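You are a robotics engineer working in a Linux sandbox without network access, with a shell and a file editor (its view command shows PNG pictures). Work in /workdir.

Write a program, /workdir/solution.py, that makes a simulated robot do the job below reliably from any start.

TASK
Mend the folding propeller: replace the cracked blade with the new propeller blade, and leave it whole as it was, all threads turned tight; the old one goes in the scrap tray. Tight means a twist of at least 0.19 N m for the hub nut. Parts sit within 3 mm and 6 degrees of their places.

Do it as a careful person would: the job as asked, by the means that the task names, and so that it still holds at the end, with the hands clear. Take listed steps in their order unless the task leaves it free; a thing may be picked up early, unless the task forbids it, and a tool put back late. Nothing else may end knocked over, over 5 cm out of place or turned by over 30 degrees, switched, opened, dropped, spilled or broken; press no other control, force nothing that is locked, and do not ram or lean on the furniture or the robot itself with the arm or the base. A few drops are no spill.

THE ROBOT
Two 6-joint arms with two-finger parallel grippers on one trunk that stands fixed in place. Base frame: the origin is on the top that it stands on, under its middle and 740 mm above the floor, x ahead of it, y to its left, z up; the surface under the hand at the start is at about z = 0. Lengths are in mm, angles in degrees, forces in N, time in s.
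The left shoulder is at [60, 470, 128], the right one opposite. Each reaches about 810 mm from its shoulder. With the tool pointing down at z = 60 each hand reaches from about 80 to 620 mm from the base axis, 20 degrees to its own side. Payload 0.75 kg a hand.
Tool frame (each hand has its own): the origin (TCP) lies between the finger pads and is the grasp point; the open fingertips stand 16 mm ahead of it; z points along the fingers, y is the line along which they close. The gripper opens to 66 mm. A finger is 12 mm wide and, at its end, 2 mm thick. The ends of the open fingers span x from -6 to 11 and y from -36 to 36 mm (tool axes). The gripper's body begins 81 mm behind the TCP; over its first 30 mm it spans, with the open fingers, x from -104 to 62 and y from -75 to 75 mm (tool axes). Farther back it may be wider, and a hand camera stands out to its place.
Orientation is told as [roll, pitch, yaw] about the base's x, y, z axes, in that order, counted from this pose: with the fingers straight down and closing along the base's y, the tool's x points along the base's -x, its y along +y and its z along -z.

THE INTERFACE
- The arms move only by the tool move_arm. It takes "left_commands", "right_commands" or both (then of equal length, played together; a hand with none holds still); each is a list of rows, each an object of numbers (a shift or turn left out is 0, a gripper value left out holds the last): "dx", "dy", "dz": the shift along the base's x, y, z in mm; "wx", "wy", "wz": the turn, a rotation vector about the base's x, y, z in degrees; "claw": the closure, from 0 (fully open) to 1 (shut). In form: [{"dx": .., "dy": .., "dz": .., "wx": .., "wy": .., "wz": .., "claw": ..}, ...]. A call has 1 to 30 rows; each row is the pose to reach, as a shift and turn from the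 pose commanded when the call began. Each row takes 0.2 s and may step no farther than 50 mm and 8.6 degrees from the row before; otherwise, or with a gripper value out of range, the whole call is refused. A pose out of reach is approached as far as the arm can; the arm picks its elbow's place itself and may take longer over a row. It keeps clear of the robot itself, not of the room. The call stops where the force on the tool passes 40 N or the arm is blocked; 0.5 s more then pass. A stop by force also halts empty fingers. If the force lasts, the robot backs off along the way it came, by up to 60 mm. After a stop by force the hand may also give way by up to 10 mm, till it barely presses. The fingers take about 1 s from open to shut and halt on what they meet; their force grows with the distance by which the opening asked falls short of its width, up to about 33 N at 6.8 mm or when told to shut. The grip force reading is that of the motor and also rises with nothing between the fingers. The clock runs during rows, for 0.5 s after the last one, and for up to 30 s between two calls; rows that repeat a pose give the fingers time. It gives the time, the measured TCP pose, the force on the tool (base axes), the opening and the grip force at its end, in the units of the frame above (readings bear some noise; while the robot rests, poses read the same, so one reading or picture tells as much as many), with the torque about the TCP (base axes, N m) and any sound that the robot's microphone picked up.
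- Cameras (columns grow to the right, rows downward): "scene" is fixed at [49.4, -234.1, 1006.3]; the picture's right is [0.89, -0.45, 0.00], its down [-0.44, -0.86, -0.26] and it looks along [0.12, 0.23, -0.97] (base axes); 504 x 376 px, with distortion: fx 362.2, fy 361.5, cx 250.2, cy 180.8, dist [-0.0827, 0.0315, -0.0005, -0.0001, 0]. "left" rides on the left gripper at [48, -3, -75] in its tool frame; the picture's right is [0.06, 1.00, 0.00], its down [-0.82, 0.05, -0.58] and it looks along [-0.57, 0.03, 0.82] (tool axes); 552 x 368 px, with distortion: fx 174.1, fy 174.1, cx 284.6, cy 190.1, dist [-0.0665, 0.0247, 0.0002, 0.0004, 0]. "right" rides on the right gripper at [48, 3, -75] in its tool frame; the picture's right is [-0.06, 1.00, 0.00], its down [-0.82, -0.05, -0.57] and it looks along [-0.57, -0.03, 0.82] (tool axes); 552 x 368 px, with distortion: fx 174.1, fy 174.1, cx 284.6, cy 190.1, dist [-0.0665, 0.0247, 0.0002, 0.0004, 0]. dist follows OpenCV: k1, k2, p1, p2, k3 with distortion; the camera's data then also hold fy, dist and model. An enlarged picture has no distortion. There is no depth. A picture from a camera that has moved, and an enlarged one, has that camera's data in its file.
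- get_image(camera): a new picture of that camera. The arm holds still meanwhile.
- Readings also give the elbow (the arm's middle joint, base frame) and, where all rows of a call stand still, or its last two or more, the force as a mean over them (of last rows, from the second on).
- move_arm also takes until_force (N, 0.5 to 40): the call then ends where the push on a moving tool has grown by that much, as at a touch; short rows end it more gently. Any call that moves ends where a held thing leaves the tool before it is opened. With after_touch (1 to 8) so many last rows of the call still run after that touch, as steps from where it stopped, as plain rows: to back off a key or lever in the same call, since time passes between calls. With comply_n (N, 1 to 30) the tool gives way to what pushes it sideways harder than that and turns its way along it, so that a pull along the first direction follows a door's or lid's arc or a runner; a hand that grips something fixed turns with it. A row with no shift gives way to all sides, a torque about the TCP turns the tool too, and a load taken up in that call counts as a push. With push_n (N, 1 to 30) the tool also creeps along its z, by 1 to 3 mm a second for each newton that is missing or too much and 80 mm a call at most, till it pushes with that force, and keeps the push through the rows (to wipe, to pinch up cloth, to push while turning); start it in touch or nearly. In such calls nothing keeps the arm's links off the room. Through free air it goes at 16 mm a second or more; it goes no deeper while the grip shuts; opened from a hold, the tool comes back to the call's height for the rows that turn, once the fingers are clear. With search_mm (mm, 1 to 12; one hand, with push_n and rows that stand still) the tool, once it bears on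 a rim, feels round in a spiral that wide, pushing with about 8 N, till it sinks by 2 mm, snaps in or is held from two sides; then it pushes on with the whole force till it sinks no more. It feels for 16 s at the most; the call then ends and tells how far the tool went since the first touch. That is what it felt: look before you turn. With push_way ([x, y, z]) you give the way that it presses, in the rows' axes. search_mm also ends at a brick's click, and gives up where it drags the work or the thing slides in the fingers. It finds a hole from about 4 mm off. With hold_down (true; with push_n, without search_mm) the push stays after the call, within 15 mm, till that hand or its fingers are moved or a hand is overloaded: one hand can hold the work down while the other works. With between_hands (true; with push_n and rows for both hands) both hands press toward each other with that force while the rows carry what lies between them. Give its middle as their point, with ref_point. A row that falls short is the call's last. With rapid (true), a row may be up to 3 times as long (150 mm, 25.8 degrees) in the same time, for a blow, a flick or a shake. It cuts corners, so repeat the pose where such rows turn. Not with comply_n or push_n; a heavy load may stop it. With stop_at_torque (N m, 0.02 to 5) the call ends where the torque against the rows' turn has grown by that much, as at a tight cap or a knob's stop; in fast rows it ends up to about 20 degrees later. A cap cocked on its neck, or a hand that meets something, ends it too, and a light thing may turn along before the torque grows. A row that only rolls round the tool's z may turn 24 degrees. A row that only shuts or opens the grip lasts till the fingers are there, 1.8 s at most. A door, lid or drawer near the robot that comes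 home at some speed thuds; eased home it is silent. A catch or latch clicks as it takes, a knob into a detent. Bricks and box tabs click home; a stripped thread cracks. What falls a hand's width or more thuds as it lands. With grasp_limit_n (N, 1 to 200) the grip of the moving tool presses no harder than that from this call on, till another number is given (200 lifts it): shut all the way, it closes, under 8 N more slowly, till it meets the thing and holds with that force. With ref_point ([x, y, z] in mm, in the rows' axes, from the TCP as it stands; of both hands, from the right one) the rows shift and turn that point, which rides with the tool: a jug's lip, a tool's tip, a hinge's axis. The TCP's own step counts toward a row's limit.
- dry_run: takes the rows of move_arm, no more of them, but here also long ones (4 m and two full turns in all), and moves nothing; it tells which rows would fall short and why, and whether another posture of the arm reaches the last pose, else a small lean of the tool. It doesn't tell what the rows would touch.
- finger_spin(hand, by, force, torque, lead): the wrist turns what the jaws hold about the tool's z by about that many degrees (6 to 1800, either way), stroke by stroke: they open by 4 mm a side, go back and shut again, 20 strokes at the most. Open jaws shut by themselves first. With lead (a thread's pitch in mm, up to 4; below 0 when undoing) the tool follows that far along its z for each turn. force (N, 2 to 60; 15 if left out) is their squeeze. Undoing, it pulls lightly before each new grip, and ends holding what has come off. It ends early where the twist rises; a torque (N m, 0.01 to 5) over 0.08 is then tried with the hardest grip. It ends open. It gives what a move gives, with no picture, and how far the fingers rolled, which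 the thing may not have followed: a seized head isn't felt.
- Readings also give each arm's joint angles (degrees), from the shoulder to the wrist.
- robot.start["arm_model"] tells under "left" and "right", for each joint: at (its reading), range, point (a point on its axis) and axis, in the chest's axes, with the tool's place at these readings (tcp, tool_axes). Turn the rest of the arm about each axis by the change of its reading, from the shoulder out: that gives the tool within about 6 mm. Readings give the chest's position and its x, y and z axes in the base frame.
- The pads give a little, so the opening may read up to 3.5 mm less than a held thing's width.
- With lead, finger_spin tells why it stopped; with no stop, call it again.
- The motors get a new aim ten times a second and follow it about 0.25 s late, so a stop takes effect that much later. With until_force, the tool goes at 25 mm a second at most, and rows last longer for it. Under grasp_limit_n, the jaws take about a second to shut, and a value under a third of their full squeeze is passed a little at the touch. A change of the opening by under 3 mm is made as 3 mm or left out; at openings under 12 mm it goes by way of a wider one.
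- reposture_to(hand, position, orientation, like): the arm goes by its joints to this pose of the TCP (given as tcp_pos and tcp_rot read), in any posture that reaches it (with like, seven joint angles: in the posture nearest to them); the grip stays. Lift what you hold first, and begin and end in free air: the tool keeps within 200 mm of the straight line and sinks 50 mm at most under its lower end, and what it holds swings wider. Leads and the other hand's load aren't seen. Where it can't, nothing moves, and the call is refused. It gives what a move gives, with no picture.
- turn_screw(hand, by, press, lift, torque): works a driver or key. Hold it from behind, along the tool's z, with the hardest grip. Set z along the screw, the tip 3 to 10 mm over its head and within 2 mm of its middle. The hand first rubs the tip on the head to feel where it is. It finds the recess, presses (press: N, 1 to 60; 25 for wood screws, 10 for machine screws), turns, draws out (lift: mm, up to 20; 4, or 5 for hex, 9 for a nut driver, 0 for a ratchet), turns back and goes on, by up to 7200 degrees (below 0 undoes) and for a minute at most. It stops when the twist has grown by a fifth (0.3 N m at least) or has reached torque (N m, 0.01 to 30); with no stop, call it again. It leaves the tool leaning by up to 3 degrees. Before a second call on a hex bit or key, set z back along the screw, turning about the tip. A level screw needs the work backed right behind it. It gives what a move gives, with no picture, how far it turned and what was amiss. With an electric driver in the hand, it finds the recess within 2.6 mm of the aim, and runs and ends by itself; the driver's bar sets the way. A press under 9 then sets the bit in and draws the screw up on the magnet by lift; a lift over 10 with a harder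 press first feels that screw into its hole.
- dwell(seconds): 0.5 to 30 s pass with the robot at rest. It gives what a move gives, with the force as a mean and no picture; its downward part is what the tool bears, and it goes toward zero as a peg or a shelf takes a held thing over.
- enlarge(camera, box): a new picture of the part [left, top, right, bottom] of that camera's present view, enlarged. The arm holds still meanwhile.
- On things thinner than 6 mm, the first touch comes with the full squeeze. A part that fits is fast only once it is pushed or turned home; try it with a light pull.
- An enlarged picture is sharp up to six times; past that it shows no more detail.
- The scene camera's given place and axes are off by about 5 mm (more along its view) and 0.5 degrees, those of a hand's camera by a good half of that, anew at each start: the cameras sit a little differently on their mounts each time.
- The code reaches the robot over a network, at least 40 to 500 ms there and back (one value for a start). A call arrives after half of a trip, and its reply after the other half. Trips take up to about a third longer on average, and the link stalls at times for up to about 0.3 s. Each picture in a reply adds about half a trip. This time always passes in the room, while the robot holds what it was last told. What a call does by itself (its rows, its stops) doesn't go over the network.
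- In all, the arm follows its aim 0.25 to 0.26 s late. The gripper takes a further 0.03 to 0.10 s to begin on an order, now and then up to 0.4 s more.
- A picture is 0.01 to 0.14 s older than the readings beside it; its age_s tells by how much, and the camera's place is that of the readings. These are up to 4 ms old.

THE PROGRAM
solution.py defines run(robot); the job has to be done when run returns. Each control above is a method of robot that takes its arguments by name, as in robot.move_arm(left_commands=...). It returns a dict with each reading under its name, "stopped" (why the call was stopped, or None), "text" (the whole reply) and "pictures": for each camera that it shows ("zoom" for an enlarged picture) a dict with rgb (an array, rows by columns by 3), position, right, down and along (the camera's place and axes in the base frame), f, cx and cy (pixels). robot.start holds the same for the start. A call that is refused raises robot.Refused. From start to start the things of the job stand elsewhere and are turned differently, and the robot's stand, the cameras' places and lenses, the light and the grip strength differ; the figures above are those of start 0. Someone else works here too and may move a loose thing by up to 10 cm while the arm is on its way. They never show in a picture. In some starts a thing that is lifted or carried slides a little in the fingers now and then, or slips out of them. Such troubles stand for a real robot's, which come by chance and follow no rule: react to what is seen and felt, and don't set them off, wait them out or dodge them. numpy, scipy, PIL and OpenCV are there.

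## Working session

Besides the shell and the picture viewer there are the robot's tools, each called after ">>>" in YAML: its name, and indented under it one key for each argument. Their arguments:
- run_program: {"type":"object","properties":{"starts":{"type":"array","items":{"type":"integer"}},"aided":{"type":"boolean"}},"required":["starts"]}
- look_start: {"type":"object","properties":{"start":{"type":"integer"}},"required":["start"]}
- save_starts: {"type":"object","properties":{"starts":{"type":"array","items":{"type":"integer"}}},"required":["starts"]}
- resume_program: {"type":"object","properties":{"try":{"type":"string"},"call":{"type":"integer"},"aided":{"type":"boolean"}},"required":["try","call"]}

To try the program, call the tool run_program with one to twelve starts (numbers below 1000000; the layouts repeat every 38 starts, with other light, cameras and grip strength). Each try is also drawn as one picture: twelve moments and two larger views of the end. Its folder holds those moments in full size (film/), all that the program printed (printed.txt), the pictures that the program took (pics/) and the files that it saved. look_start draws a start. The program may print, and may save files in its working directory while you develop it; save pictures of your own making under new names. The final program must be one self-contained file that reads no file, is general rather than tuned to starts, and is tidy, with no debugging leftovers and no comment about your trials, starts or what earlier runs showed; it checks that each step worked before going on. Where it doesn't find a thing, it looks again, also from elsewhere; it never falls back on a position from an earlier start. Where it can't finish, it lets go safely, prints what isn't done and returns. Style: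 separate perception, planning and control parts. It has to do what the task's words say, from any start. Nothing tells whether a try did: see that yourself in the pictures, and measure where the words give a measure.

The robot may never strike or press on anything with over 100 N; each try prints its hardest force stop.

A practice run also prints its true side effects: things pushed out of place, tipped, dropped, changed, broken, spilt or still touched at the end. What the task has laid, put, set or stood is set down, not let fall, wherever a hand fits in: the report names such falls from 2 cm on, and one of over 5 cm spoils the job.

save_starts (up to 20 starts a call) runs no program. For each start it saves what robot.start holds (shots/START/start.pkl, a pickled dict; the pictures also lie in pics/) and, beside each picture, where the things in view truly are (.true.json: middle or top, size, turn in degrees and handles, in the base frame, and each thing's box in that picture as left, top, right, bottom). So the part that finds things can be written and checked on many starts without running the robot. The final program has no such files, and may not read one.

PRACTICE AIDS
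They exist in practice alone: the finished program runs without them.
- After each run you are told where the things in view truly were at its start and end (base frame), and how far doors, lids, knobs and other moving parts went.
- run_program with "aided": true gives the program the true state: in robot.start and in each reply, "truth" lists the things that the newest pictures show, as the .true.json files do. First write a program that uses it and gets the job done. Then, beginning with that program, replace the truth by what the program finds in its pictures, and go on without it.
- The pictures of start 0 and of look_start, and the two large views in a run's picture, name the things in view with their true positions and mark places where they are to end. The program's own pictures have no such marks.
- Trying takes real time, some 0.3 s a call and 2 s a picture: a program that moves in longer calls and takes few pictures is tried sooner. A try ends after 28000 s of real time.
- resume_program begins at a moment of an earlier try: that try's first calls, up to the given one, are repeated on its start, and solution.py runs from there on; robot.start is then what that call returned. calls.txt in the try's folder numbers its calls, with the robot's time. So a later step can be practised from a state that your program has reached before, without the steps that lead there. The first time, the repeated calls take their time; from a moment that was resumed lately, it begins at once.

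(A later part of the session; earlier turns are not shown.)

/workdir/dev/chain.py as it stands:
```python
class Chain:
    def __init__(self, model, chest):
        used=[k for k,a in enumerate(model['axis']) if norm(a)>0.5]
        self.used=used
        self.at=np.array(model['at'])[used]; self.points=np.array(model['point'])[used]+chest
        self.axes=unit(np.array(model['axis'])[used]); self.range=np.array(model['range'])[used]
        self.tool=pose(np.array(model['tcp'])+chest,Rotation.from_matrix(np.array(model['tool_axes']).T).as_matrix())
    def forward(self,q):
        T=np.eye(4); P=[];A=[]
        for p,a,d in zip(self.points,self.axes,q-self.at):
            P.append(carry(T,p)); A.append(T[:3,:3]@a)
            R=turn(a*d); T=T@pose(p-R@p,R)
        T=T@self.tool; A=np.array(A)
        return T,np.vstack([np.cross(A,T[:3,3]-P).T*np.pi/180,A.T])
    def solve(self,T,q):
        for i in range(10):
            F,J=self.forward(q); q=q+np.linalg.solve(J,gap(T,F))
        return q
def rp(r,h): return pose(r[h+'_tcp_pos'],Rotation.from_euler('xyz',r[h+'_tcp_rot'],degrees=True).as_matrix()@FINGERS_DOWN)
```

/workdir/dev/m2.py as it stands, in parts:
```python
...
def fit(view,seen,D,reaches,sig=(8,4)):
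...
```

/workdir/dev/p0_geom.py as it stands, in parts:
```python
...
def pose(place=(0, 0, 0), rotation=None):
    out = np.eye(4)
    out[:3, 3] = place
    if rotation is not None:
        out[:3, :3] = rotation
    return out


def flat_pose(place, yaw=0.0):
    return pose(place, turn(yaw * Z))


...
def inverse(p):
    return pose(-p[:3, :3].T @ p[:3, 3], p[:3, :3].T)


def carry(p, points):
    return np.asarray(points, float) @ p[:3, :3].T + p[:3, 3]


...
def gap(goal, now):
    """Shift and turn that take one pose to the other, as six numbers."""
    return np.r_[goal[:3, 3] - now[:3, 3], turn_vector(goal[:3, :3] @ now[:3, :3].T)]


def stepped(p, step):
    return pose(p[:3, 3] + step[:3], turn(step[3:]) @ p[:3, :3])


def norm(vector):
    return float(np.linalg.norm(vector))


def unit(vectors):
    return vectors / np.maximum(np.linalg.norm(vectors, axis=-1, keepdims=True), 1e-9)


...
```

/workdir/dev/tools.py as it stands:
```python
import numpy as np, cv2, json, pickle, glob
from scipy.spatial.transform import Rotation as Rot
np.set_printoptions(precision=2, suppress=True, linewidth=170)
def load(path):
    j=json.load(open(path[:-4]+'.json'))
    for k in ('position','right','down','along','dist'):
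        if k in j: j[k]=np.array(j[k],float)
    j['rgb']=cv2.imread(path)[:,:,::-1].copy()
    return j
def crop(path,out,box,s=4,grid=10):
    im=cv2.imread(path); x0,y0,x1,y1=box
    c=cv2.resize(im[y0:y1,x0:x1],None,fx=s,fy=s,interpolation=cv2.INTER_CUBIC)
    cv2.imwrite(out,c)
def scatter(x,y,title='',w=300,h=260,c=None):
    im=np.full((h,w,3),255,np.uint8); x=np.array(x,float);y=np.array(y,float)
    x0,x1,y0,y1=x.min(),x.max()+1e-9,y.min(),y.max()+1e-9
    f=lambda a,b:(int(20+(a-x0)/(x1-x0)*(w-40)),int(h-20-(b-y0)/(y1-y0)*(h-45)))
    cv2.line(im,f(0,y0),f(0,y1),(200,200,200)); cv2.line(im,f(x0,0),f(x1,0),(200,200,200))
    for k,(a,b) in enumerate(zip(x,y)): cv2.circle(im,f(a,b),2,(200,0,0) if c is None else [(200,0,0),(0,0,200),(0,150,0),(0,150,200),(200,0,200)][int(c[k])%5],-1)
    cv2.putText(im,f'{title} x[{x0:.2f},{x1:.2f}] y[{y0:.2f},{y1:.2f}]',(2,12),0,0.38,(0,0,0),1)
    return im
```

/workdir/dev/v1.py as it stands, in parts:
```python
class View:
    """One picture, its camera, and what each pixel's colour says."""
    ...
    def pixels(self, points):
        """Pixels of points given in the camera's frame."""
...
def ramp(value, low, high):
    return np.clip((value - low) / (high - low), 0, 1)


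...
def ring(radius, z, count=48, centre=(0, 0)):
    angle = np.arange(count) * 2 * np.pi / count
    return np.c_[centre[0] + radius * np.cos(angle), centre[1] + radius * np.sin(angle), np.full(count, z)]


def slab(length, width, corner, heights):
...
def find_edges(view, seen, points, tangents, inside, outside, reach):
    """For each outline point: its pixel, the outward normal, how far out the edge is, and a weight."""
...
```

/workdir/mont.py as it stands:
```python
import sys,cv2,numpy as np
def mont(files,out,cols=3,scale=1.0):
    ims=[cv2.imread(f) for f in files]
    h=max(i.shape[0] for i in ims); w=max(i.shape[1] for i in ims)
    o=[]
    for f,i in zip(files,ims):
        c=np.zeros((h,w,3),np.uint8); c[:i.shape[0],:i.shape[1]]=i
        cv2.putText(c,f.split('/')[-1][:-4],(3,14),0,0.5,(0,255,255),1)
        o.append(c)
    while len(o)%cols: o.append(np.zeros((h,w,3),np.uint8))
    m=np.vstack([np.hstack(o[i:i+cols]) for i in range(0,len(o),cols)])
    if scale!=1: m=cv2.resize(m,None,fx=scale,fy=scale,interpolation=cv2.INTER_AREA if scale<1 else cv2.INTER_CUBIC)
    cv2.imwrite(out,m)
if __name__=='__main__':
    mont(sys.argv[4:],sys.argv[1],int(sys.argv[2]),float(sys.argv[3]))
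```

View /workdir/pics/m.png

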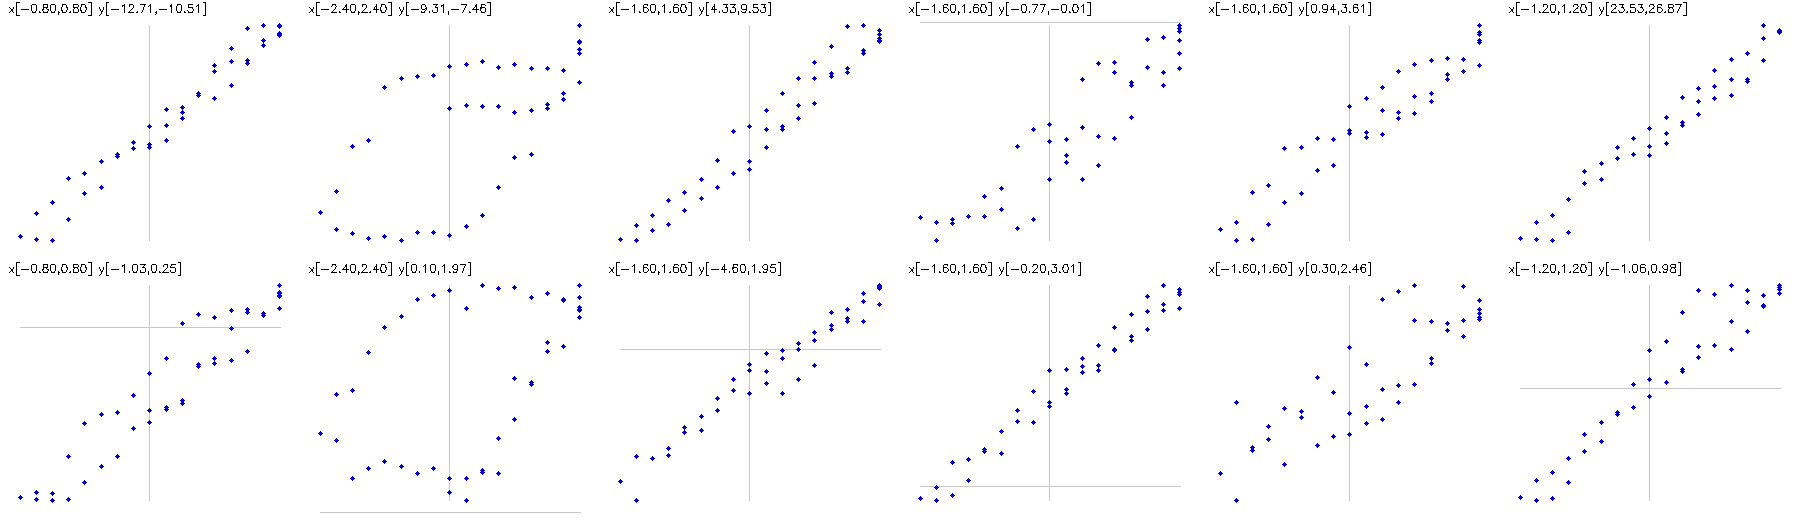

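```bash
cd /workdir; python3 -c "
import pickle
L=pickle.load(open('runs/006_start3/log.pkl','rb')); print(L[0][2]['text'])"; ls runs/006_start3/film; P=runs/006_start34/pics; python3 mont.py pics/m.png 3 1.0 $(ls runs/006_start3/film/*.png | head -2) $(ls $P/*zoom.png | sed -n '1p;3p;5p;6p')
```

```text
time: 2.7
left_tcp_pos: [277.9, 125.0, 198.7]
left_tcp_rot: [0.6, 0.2, -53.4]
left_force: [7.2, -10.2, 4.3]
left_torque: [-0.26, -0.27, -0.06]
left_gripper_width: 66.1
left_grasp_force: 0.1
left_joint angles: [58.0, 9.8, 0.0, 83.1, -0.5, 87.4, 4.6]
left_elbow: [118.0, 376.9, 414.1]
right_tcp_pos: [293.3, -42.2, 247.0]
right_tcp_rot: [-2.1, 1.0, -1.1]
right_force: [0.5, -0.7, 1.3]
right_torque: [-0.39, 0.1, -0.05]
right_gripper_width: 66.1
right_grasp_force: 0.1
right_joint angles: [61.4, 32.6, 0.0, 38.4, 0.0, 111.3, 62.4]
right_elbow: [160.9, -284.1, 348.8]
left joints allow a turn about the tool's z of: [180.0, -170.0]
chest position: [0.1, -0.1, 127.9]
chest axes: [[1.0, 0.0, 0.0], [0.0, 1.0, 0.0], [0.0, 0.0, 1.0]]
stops so far: 1, the hardest at 40 N
stopped in row 11 (left hand): the force on the tool passed its limit at 40 N (the readings are from after the stop) (hand on the other arm); the commanded pose is now the measured one
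00_0s.png
01_11s.png
02_21s.png
03_27s.png
04_38s.png
05_62s.png
06_79s.png
07_95s.png
08_109s.png
09_116s.png
10_133s.png
11_142s.png
```

View /workdir/pics/m.png

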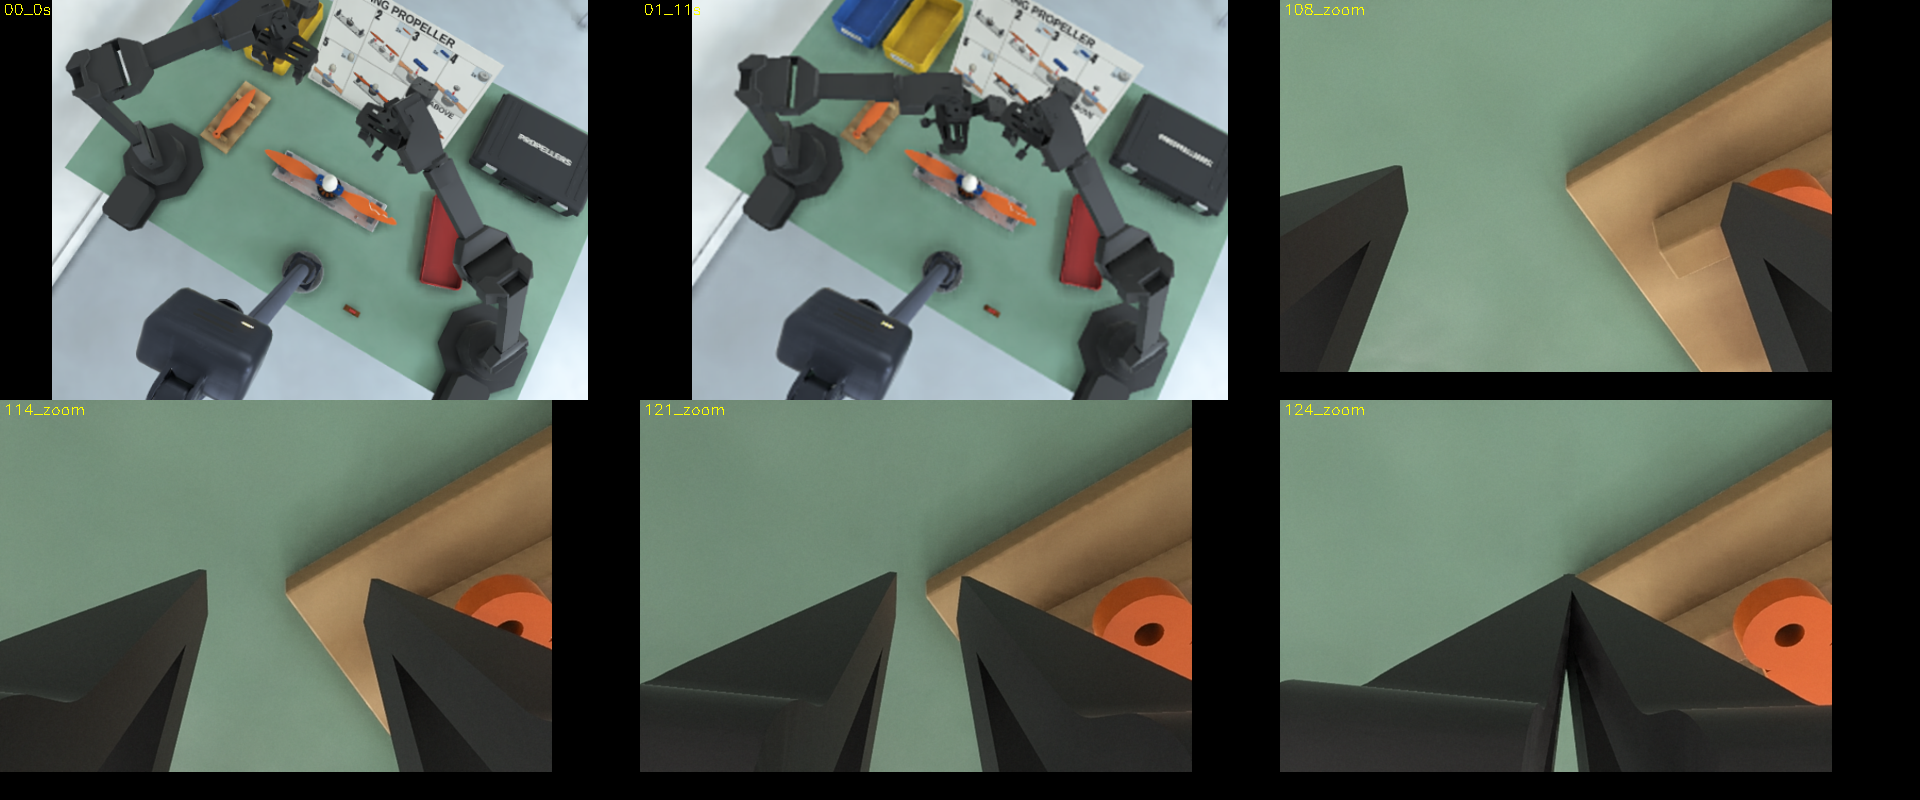

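```bash
cd /workdir; cat > dev/m5.py <<'E'
import sys; sys.path.insert(0,'dev')
from tools import *
exec(open('dev/p0_geom.py').read()); exec(open('dev/v1.py').read()); exec(open('dev/chain.py').read())
from scipy.optimize import least_squares
import m2
_c=colours
def colours(rgb):
    k=_c(rgb); l=rgb.max(-1); k['finger']=ramp(l,105,85); k['bright']=ramp(l,85,105); return k
def lines(G,w,sgn):
    P=G.reshape(-1,3)+[0,w/2,0]; P=P*[1,sgn,1]
    return P if sgn<0 else P[::-1]
def samples(G,w):
    out=[]
    for sgn in (1,-1):
        P=lines(G,w,sgn)
        for a,b in zip(P[:-1],P[1:]):
            t=np.linspace(0.15,0.85,10)[:,None]
            out.append((a+(b-a)*t,np.tile(unit(b-a),(10,1))))
    return np.vstack([o[0] for o in out]),np.vstack([o[1] for o in out])
data=[]
runs=['006_start3','006_start34']
for i,run in enumerate(runs):
    L=pickle.load(open(f'runs/{run}/log.pkl','rb'))
    for n,kw,r in L:
        if n=='move_arm': last=r
        if n=='enlarge' and last['left_gripper_width']>20:
            v=View(r['pictures']['zoom']); data.append((i,v,inverse(v.camera)@rp(last,'left'),last['left_gripper_width']))
print(inverse(data[0][2]))
G=np.array([[10,11,-4],[6,1.5,16],[6,0,16],[-4,0,16],[-6,0.5,-4.]]).ravel(); G0=G.copy()
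M=np.zeros((2,6))
def seen(d,M): return d[2]@stepped(pose(),M[d[0]])
for reach in (24,16,10,6,4,3,2,2):
    obs=[]
    for d in data:
        p,t=samples(G,d[3]); obs.append(find_edges(d[1],seen(d,M),p,t,'finger',('bright',),reach))
    def res(x):
        G=x[:15];M=x[15:].reshape(2,6); r=[(G-G0)/(30 if reach<10 else 0.3),(G[[5,8,11]]-16)*100,(G[[7,10]])*100,(G[[2,14]]+4)*100,(M[:,:3]/30).ravel(),(M[:,3:]/0.3).ravel()]
        for d,(u,n,w) in zip(data,obs):
            r.append(((d[1].pixels(carry(seen(d,M),samples(G,d[3])[0]))-u)*n).sum(1)*w/max(.3,reach/6))
        return np.concatenate(r)
    s=least_squares(res,np.r_[G,M.ravel()],loss='soft_l1'); G=s.x[:15];M=s.x[15:].reshape(2,6)
    print(reach,np.sqrt(np.mean(s.fun**2)),sum(o[2].sum() for o in obs))
print(G.reshape(-1,3),M)
out=[]
for d,(U,n,w) in list(zip(data,obs))[4:]:
    v=d[1]; im=cv2.resize(v.rgb[:,:,::-1],None,fx=1.5,fy=1.5,interpolation=cv2.INTER_CUBIC)
    for u in v.pixels(carry(seen(d,M),samples(G,d[3])[0])): cv2.circle(im,tuple(np.round((u*1.5+0.25)*8).astype(int)),10,(0,0,255),-1,cv2.LINE_AA,3)
    out.append(im[150:])
cv2.imwrite('pics/m.png',np.hstack([out[0],out[2]]))
# hand-eye
L=pickle.load(open(f'runs/006_start34/log.pkl','rb')); S=pose([215,-50,0]); he=[]
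for D in ([80,300,8,6],):
  he=[]
  for n,kw,r in L:
    if n=='move_arm': last=r
    if n=='get_image' and last['left_tcp_pos'][2]>120:
        v=View(r['pictures']['left']); sn,P,U,N,W,rr=m2.fit(v,inverse(v.camera)@S,D,[20,14,8,5,3,2,2])
        cam=S@inverse(sn); T=rp(last,'left'); tool=cam@inverse(v.camera)@T@stepped(pose(),M[1])
        print(last['left_tcp_rot'],len(P),np.sqrt(np.mean(np.minimum(rr**2,1))).round(2),gap(tool,T))
E
python3 dev/m5.py
```

```text
[[  0.06  -0.82  -0.57  45.98]
 [  1.     0.05   0.03  -1.52]
 [  0.    -0.58   0.82 -76.2 ]
 [  0.     0.     0.     1.  ]]
24 0.8852085350400531 577.7518
16 0.42136162302588714 631.893
10 0.6251577592481486 631.4571
6 0.6165077026270607 631.92346
4 0.9047952144254734 631.58594
3 1.2041559516767608 631.37146
2 1.804398158432347 631.3502
2 1.804940962597811 631.35535
[[10.29 13.65 -4.  ]
 [ 7.48  1.38 16.  ]
 [ 7.45 -0.01 16.  ]
 [-2.7  -0.02 16.  ]
 [-9.95  2.02 -4.  ]] [[ 0.19  1.95  0.62  0.99 -0.3   0.42]
 [ 0.34  2.35 -1.39  0.35  0.1  -0.19]]
[-2.1, 2.4, -89.9] 188 0.25 [ -3.96 -11.9    0.3   -2.35  -2.97   1.98]
[0.1, 2.0, -45.0] 195 0.42 [ -7.27 -12.86  -0.82  -2.54  -3.79   1.86]
[1.7, 0.3, -0.2] 138 0.32 [-4.74  9.65 -0.03 -2.52 -2.3   1.83]
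[0.6, -1.7, 45.0] 186 0.4 [ -6.72 -16.78  -0.27  -2.37  -3.27   1.91]
[-0.8, -1.8, 89.7] 193 0.28 [ -3.31 -17.48   0.72  -2.59  -2.48   1.98]
[1.7, 0.1, 0.3] 130 0.36 [-4.91  8.98 -0.09 -2.53 -2.31  1.83]
[-1.7, 1.1, -89.9] 190 0.26 [ -3.88 -11.82   0.42  -2.43  -2.86   2.02]
[-2.0, -0.6, -134.5] 205 0.34 [ -1.19 -12.66   0.43  -2.33  -2.32   2.06]
[-2.0, -1.1, -179.3] 222 0.39 [ -0.48 -14.48   0.44  -2.38  -2.29   2.01]
```

View /workdir/pics/m.png

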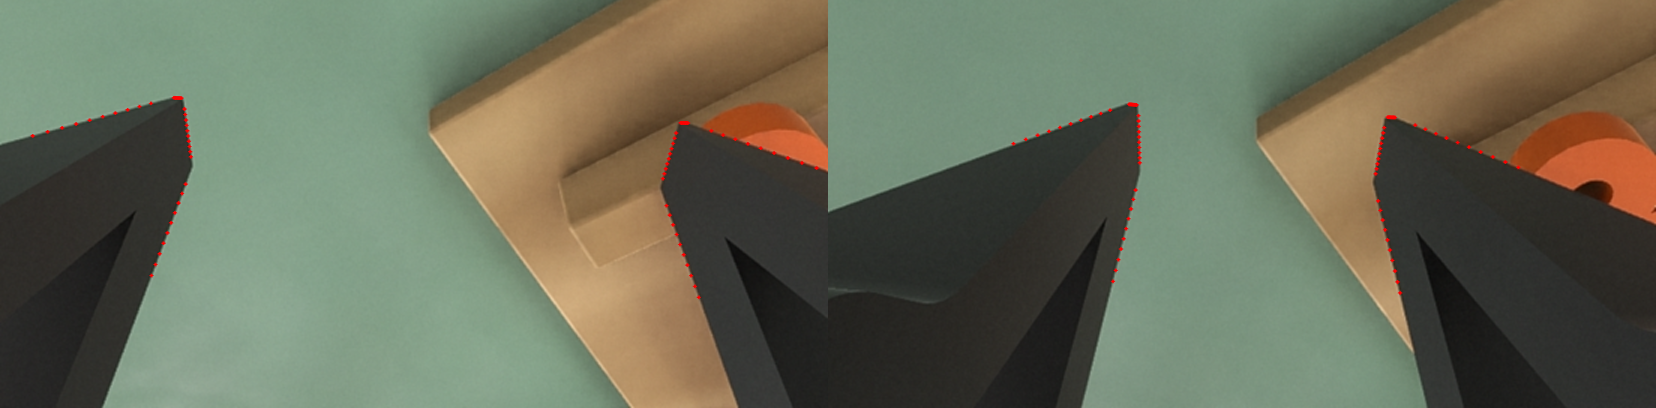

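```bash
cd /workdir; cat > dev/m6.py <<'E'
import sys; sys.path.insert(0,'dev')
from tools import *
exec(open('dev/p0_geom.py').read()); exec(open('dev/v1.py').read()); exec(open('dev/chain.py').read())
from scipy.optimize import least_squares
ST=np.array([12,20,28,38,50,62,74,86,100,115,130,142,152,159,163.])
def sections(B):
    B=B.reshape(-1,5); t=np.arange(24)*np.pi/12
    out=[]
    for s,(c,h,tw,y,z) in zip(ST,B):
        u=c*np.cos(t); v=h*np.sin(t); a=np.radians(tw)
        out.append(np.c_[np.full(24,s),y+u*np.cos(a)-v*np.sin(a),z+u*np.sin(a)+v*np.cos(a)])
    return np.array(out)
SZ=np.array([62,86,92,97,101,104,106.5,108])
def solids(D):
    d={}
    d['plate']=slab(D[0],300,0,[D[1]])
    d['bar']=slab(D[3],D[4],D[2],[53,62])
    d['spin']=np.vstack([ring(r,z,36) for r,z in zip(D[5:13],SZ)])
    d['root']=np.vstack([ring(D[13],-4),ring(D[13],4)])
    d['hole']=ring(D[14],4,24)
    d['rest']=slab(D[15],D[16],0,[D[17]-28])+[D[18],D[19],0]
    d['blade']=sections(D[22:]).reshape(-1,3)
    return d
def hull_idx(V,eye):
    rays=unit(V-eye); ahead=unit(rays.mean(0))
    for k in range(40):
        worst = rays[np.argmin(rays @ ahead)]
        if worst @ ahead > 0.2: break
        ahead = unit(ahead + worst * 0.2)
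    side = unit(np.cross(ahead, X if abs(ahead[0]) < 0.8 else Y))
    flat = np.c_[rays @ side, rays @ np.cross(ahead, side)] / (rays @ ahead)[:, None]
    i=cv2.convexHull((flat * 1000).astype(np.float32), returnPoints=False)[:, 0]
    return np.r_[i,i[:1]]
def blade_idx(V,eye):
    S=V.reshape(len(ST),-1,3)-eye; m=-eye[1:]
    ang=np.arctan2(m[0]*S[...,2]-m[1]*S[...,1],m[0]*S[...,1]+m[1]*S[...,2])
    k=np.arange(len(ST))*24
    return np.r_[k+ang.argmax(1),(k+ang.argmin(1))[::-1]]
def samp(V,idx,step):
    line=V[idx]; lengths=np.linalg.norm(np.diff(line,axis=0),axis=1); ends=np.r_[0,np.cumsum(lengths)]
    at=np.arange(step/2,ends[-1],step); k=np.searchsorted(ends,at,'right')-1
    return idx[k],idx[k+1],((at-ends[k])/lengths[k])[:,None]
def parts(kind,D):
    if kind=='stand': return [('plate',pose(),'pale',('table',),4),('bar',pose(),'blue',('table','pale','orange'),1.5),('spin',pose(),'pale',('table','blue','orange','dark'),1.5),
       ('blade',flat_pose([0,D[20],49],90),'orange',('table','pale','dark'),2.5),('blade2',flat_pose([0,-D[20],49],-90),'orange',('table','pale','dark'),2.5)]
    return [('rest',pose(),'wood',('table',),4),('blade',pose(),'orange2',('wood','table'),2),('root',pose(),'orange2',('wood','table'),1.5),('hole',pose(),'dark',('orange2',),1)]
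_c=colours
def colours(rgb):
    k=_c(rgb); logs=np.log(rgb+6.); a,b=logs[...,0]-logs[...,1],logs[...,2]-logs[...,1]
    k['orange2']=k['orange']*ramp(a,0.35,0.5); k['wood']=ramp(a,0.0,0.1)*ramp(a,0.5,0.35)*ramp(-b,0.15,0.25)
    return k
def observe(kind,v,seen,D,reach):
    sol=solids(D); obs=[]
    for k,(name,T,ins,outs,step) in enumerate(parts(kind,D)):
        V=sol[name.rstrip('2')]; eye=inverse(seen@T)[:3,3]
        idx=blade_idx(V,eye) if name.startswith('blade') else hull_idx(V,eye)
        i,j,f=samp(V,idx,step); P=V[i]*(1-f)+V[j]*f
        u,n,w=find_edges(v,seen@T,P,unit(V[j]-V[i]),ins,outs,reach)
        if name=='blade2': w=w*(P[:,0]<72)
        if name=='root': w=w*(P[:,0]<6)
        if name=='bar': w=w*(np.abs(P[:,1])>24)
        g=w>0; obs.append((i[g],j[g],f[g],u[g],n[g],w[g]))
    return obs
def resid(kind,v,seen,D,sol,obs):
    r=[]
    for (name,T,*_),(i,j,f,u,n,w) in zip(parts(kind,D),obs):
        V=sol[name.rstrip('2')]; r.append(((v.pixels(carry(seen@T,V[i]*(1-f)+V[j]*f))-u)*n).sum(1)*w)
    return np.concatenate(r)
def refit(d,D,reaches):
    sol=solids(D)
    for reach in reaches:
        obs=observe(d['kind'],d['v'],d['seen'],D,reach); s0=d['seen']
        x=least_squares(lambda x:np.r_[resid(d['kind'],d['v'],s0@stepped(pose(),x),D,sol,obs)/max(.3,reach/8),x/10],np.zeros(6),loss='cauchy').x
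        d['seen']=s0@stepped(pose(),x)
    d['obs']=obs; return resid(d['kind'],d['v'],d['seen'],D,sol,obs)
if __name__=='__main__':
  B=np.array([[8,3.5,0,0,0],[8.5,3,0,0,0],[10,3,0,0,0],[14,2.5,0,0,0],[17,2,0,0,0],[18.5,2,0,0,0],[19,2,0,0,0],[18,2,0,0,0],[17,1.5,0,0,0],[15,1.5,0,0,0],[13,1,0,0,0],[10,1,0,0,0],[7,1,0,0,0],[4.5,1,0,0,0],[2,1,0,0,0.]])
  D=np.r_[80,8,6,24,74,18,18,16.5,14,11,8,4.5,1,10.5,3.2,200,90,6,75,0,26,0,B.ravel()]; D0=D.copy()
  data=[]
  for run,S in (('004_start4',[215,100,0]),('005_start4',[215,100,0]),('006_start34',[215,-50,0])):
    L=pickle.load(open(f'runs/{run}/log.pkl','rb'))
    for n,kw,r in L:
        if n=='move_arm': last=r
        if kw.get('camera')!='left' or last['left_gripper_width']<60 or last['left_tcp_pos'][2]<60: continue
        v=View(list(r['pictures'].values())[0])
        kind='rest' if last['left_tcp_pos'][1]>300 else 'stand'
        O=pose(S) if kind=='stand' else flat_pose([288,428,28],15)@pose([-77,0,0])
        C=np.array([-3.5,-14.7,0,-2.4,-2.8,1.9]) if run[:3]=='006' else np.array([6,5,0,3,-2.5,-4.2]) if kind=='stand' else np.array([2,-2,0,2,-3,-4.])
        T=rp(last,'left'); cam=stepped(T,C)@inverse(T)@v.camera
        d=dict(kind=kind,v=v,seen=inverse(cam)@O,name=run)
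        if n=='enlarge': d['seen']=data[-1]['seen'].copy(); r_=refit(d,D,[8,5,3,2])
        else: r_=refit(d,D,[16,12,8,5,3,2,2])
        data.append(d); print(run,n,kind,len(r_),np.sqrt(np.mean(np.minimum(r_**2,1))).round(2))
  sig=np.r_[np.ones(22)*3,np.tile([3,1,15,2,2],len(ST))]
  for it in range(6):
    # Gauss-Newton with the poses eliminated
    sol=solids(D); H=np.diag(1/sig**2); g=(D-D0)/sig**2; tot=[]
    Sm=np.zeros((5*(len(ST)-2),len(D)))
    for k in range(len(ST)-2):
        for c,s in enumerate([3,0.3,2,0.3,0.3]): Sm[k*5+c,[22+k*5+c,27+k*5+c,32+k*5+c]]=np.array([1,-2,1])/s
    H+=Sm.T@Sm; g+=Sm.T@Sm@D
    sols=[(D+np.eye(len(D))[k]*0.02) for k in range(len(D))]; sols=[(a,solids(a)) for a in sols]
    for d in data:
        refit(d,D,[3,3]); f=lambda s,D,sol:resid(d['kind'],d['v'],s,D,sol,d['obs'])/0.35
        r=f(d['seen'],D,sol); w=1/np.sqrt(1+r**2)
        Jp=np.array([(f(d['seen']@stepped(pose(),np.eye(6)[k]*0.02),D,sol)-r)/0.02 for k in range(6)]).T*w[:,None]
        Jd=np.array([(f(d['seen'],a,s)-r)/0.02 for a,s in sols]).T*w[:,None]
        Jd=Jd-Jp@np.linalg.solve(Jp.T@Jp+np.eye(6)*0.01,Jp.T@Jd)
        H+=Jd.T@Jd; g+=Jd.T@(r*w); tot.append(r*0.35)
    D=D-np.linalg.solve(H,g)*1.2; print(np.sqrt(np.mean(np.minimum(np.concatenate(tot)**2,1))),D[:22])
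  print(np.c_[ST,D[22:].reshape(-1,5)])
  pickle.dump((D,data),open('dev/bundle.pkl','wb'))
  out=[]
  for k in (2,4,8,13,15,17):
    d=data[k]; v=d['v']; im=v.rgb[:,:,::-1].copy(); sol=solids(D)
    for (name,T,*_),(i,j,f,u,n,w) in zip(parts(d['kind'],D),d['obs']):
        V=sol[name.rstrip('2')]
        for u in v.pixels(carry(d['seen']@T,V[i]*(1-f)+V[j]*f)): cv2.circle(im,tuple(np.round(u*8).astype(int)),6,(255,0,255),-1,cv2.LINE_AA,3)
    out.append(im)
  cv2.imwrite('pics/m.png',np.vstack([np.hstack(out[:3]),np.hstack(out[3:])]))
E
time python3 dev/m6.py
```

```text
004_start4 get_image stand 398 0.31
004_start4 get_image stand 344 0.37
004_start4 enlarge stand 203 0.54
004_start4 get_image stand 481 0.5
004_start4 enlarge stand 320 0.64
005_start4 get_image stand 395 0.31
005_start4 get_image stand 494 0.43
005_start4 get_image stand 328 0.58
005_start4 enlarge stand 134 0.35
005_start4 enlarge stand 3 0.07
005_start4 enlarge stand 61 0.34
005_start4 get_image stand 248 0.59
005_start4 enlarge stand 86 0.36
005_start4 get_image rest 361 0.49
005_start4 enlarge rest 225 0.66
005_start4 get_image rest 333 0.54
005_start4 enlarge rest 336 0.62
006_start34 get_image stand 344 0.39
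006_start34 get_image stand 403 0.55
006_start34 get_image stand 474 0.55
006_start34 get_image stand 396 0.52
006_start34 get_image stand 415 0.41
006_start34 get_image stand 470 0.54
006_start34 get_image stand 343 0.4
006_start34 get_image stand 388 0.45
006_start34 get_image stand 485 0.47
0.5000524782073433 [ 79.83   7.13   6.35  23.87  73.7   18.05  18.18  16.81  14.3   11.     8.     4.5    1.    10.45   3.1  199.37  89.77   8.11  74.78  -0.14  26.05   0.  ]
0.3515464066437401 [ 79.77   6.86   6.54  23.68  73.64  18.1   18.17  16.85  14.43  10.51   8.     4.5    1.    10.47   3.08 199.26  89.82   8.16  74.63  -0.04  25.93   0.  ]
0.3287294270238136 [ 79.78   6.78   6.62  23.49  73.63  18.14  18.17  16.83  14.45  11.1    7.29   4.5    1.    10.48   3.06 199.28  89.84   8.16  74.63   0.01  25.8    0.  ]
0.31929623568582777 [ 79.78   6.8    6.75  23.43  73.64  18.15  18.18  16.82  14.46  10.98   8.14   4.5    1.    10.47   3.04 199.32  89.85   8.18  74.66   0.03  25.68   0.  ]
0.3141059308726728 [ 79.78   6.78   6.84  23.39  73.61  18.16  18.17  16.81  14.45  10.98   7.97   4.5    1.    10.48   3.02 199.32  89.85   8.17  74.67   0.04  25.62   0.  ]
0.312089634906885 [ 79.78   6.77   6.9   23.36  73.61  18.16  18.18  16.8   14.44  11.     8.01   4.5    1.    10.48   3.01 199.31  89.85   8.18  74.67   0.05  25.58   0.  ]
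[[ 12.     8.96   5.48 -19.47   0.09  -0.08]
 [ 20.     9.29   5.69 -14.25   0.05  -0.14]
 [ 28.    11.04   5.56  -7.71   0.09  -0.84]
 [ 38.    14.19   5.    -0.55   0.06  -2.24]
 [ 50.    16.8    4.43   1.3    0.07  -3.21]
 [ 62.    18.22   3.82   0.75   0.09  -3.33]
 [ 74.    19.05   3.16   1.1    0.04  -3.42]
 [ 86.    17.89   2.55   0.79   0.07  -3.24]
 [100.    16.97   2.04   1.3    0.05  -2.95]
 [115.    14.85   1.72   1.13   0.02  -3.02]
 [130.    12.81   1.49   0.06   0.09  -3.27]
 [142.    10.28   1.3   -0.7    0.09  -3.35]
 [152.     7.88   1.08  -1.14   0.11  -3.37]
 [159.     4.99   0.81  -1.1    0.18  -3.27]
 [163.     1.47   0.51  -0.78   0.25  -2.84]]
real	0m14.007s
user	0m23.080s
sys	0m0.272s
```

View /workdir/pics/m.png

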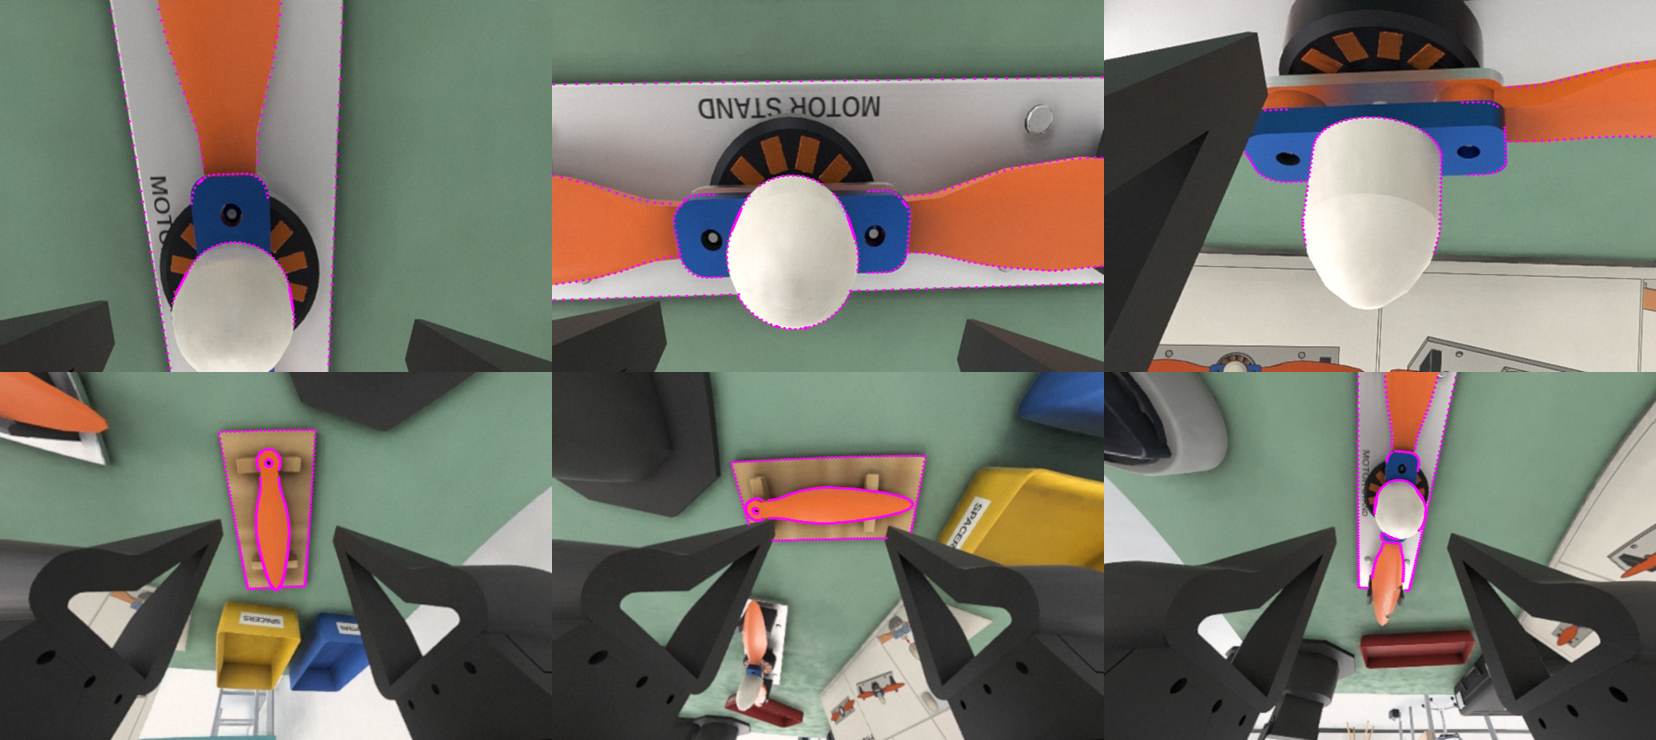

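```bash
cd /workdir; python3 - <<'E'
s=open('dev/m6.py').read()
s=s.replace("""        u=c*np.cos(t); v=h*np.sin(t); a=np.radians(tw)
        out.append(np.c_[np.full(24,s),y+u*np.cos(a)-v*np.sin(a),z+u*np.sin(a)+v*np.cos(a)])""",
"""        pts=np.array([(-c,-4),(c,-4),(c,h-4),(-c,h-4)]*6)
        out.append(np.c_[np.full(24,s),pts])""")
s=s.replace("  D=np.r_[80,8,6,24,74","  B[:,1]=[8,8,7,5,3,2,2,2,1.5,1.5,1.5,1,1,1,1]\n  D=np.r_[80,7,6,24,74").replace("200,90,6,75","200,90,8,75").replace("[3,1,15,2,2]","[3,2,15,2,2]").replace("[3,0.3,2,0.3,0.3]","[3,0.7,2,0.3,0.3]")
s=s.replace("; print(run,n,kind,len(r_),np.sqrt(np.mean(np.minimum(r_**2,1))).round(2))","; d['last']=last; d['n']=n").replace("range(6):\n    # G","range(10):\n    # G").replace("; print(np.sqrt(np.mean(np.minimum(np.concatenate(tot)**2,1))),D[:22])","\n  print(np.sqrt(np.mean(np.minimum(np.concatenate(tot)**2,1))),D[:22])").replace("D[22:].reshape(-1,5)])","D[22:].reshape(-1,5)[:,:2]].T)")
s+="""
  for d in data:
    if d['name']=='006_start34':
        v=d['v']; cam=pose([215,-50,0])@inverse(d['seen']); T=rp(d['last'],'left'); tool=cam@inverse(v.camera)@T@stepped(pose(),np.array([0.34,2.35,-1.39,0.35,0.1,-0.19]))
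        print(d['last']['left_tcp_rot'],gap(tool,T))
"""
open('dev/m6.py','w').write(s)
E
python3 dev/m6.py
```

```text
0.2841078138363967 [ 79.8    6.79   7.1   23.42  73.64  18.16  18.18  16.86  14.32  11.     8.     4.5    1.    10.43   3.02 198.72  89.6    8.24  74.43  -0.06  26.54   0.  ]
[[ 12.    20.    28.    38.    50.    62.    74.    86.   100.   115.   130.   142.   152.   159.   163.  ]
 [  8.35   8.72  10.87  14.16  16.8   18.18  18.93  17.77  16.79  14.6   12.63  10.09   7.74   4.8    1.44]
 [  7.72   7.89   6.07   3.08   1.34   1.27   0.67   0.82   1.17   1.12   0.88   0.74   0.6    0.4    0.55]]
[-2.1, 2.4, -89.9] [ -3.49 -12.1   -1.48  -2.44  -2.78   1.99]
[0.1, 2.0, -45.0] [ -4.66 -12.64  -1.42  -2.64  -2.61   1.84]
[1.7, 0.3, -0.2] [ -5.05 -14.17  -1.39  -2.59  -2.46   1.82]
[0.6, -1.7, 45.0] [ -4.58 -15.63  -1.32  -2.67  -2.41   1.85]
[-0.8, -1.8, 89.7] [ -3.36 -15.98  -1.37  -2.76  -2.5    1.94]
[1.7, 0.1, 0.3] [ -5.25 -14.18  -1.33  -2.63  -2.48   1.81]
[-1.7, 1.1, -89.9] [ -3.58 -12.03  -1.43  -2.52  -2.75   2.03]
[-2.0, -0.6, -134.5] [ -2.02 -12.47  -1.38  -2.56  -2.62   2.05]
[-2.0, -1.1, -179.3] [ -1.51 -14.04  -1.35  -2.56  -2.64   2.01]
```

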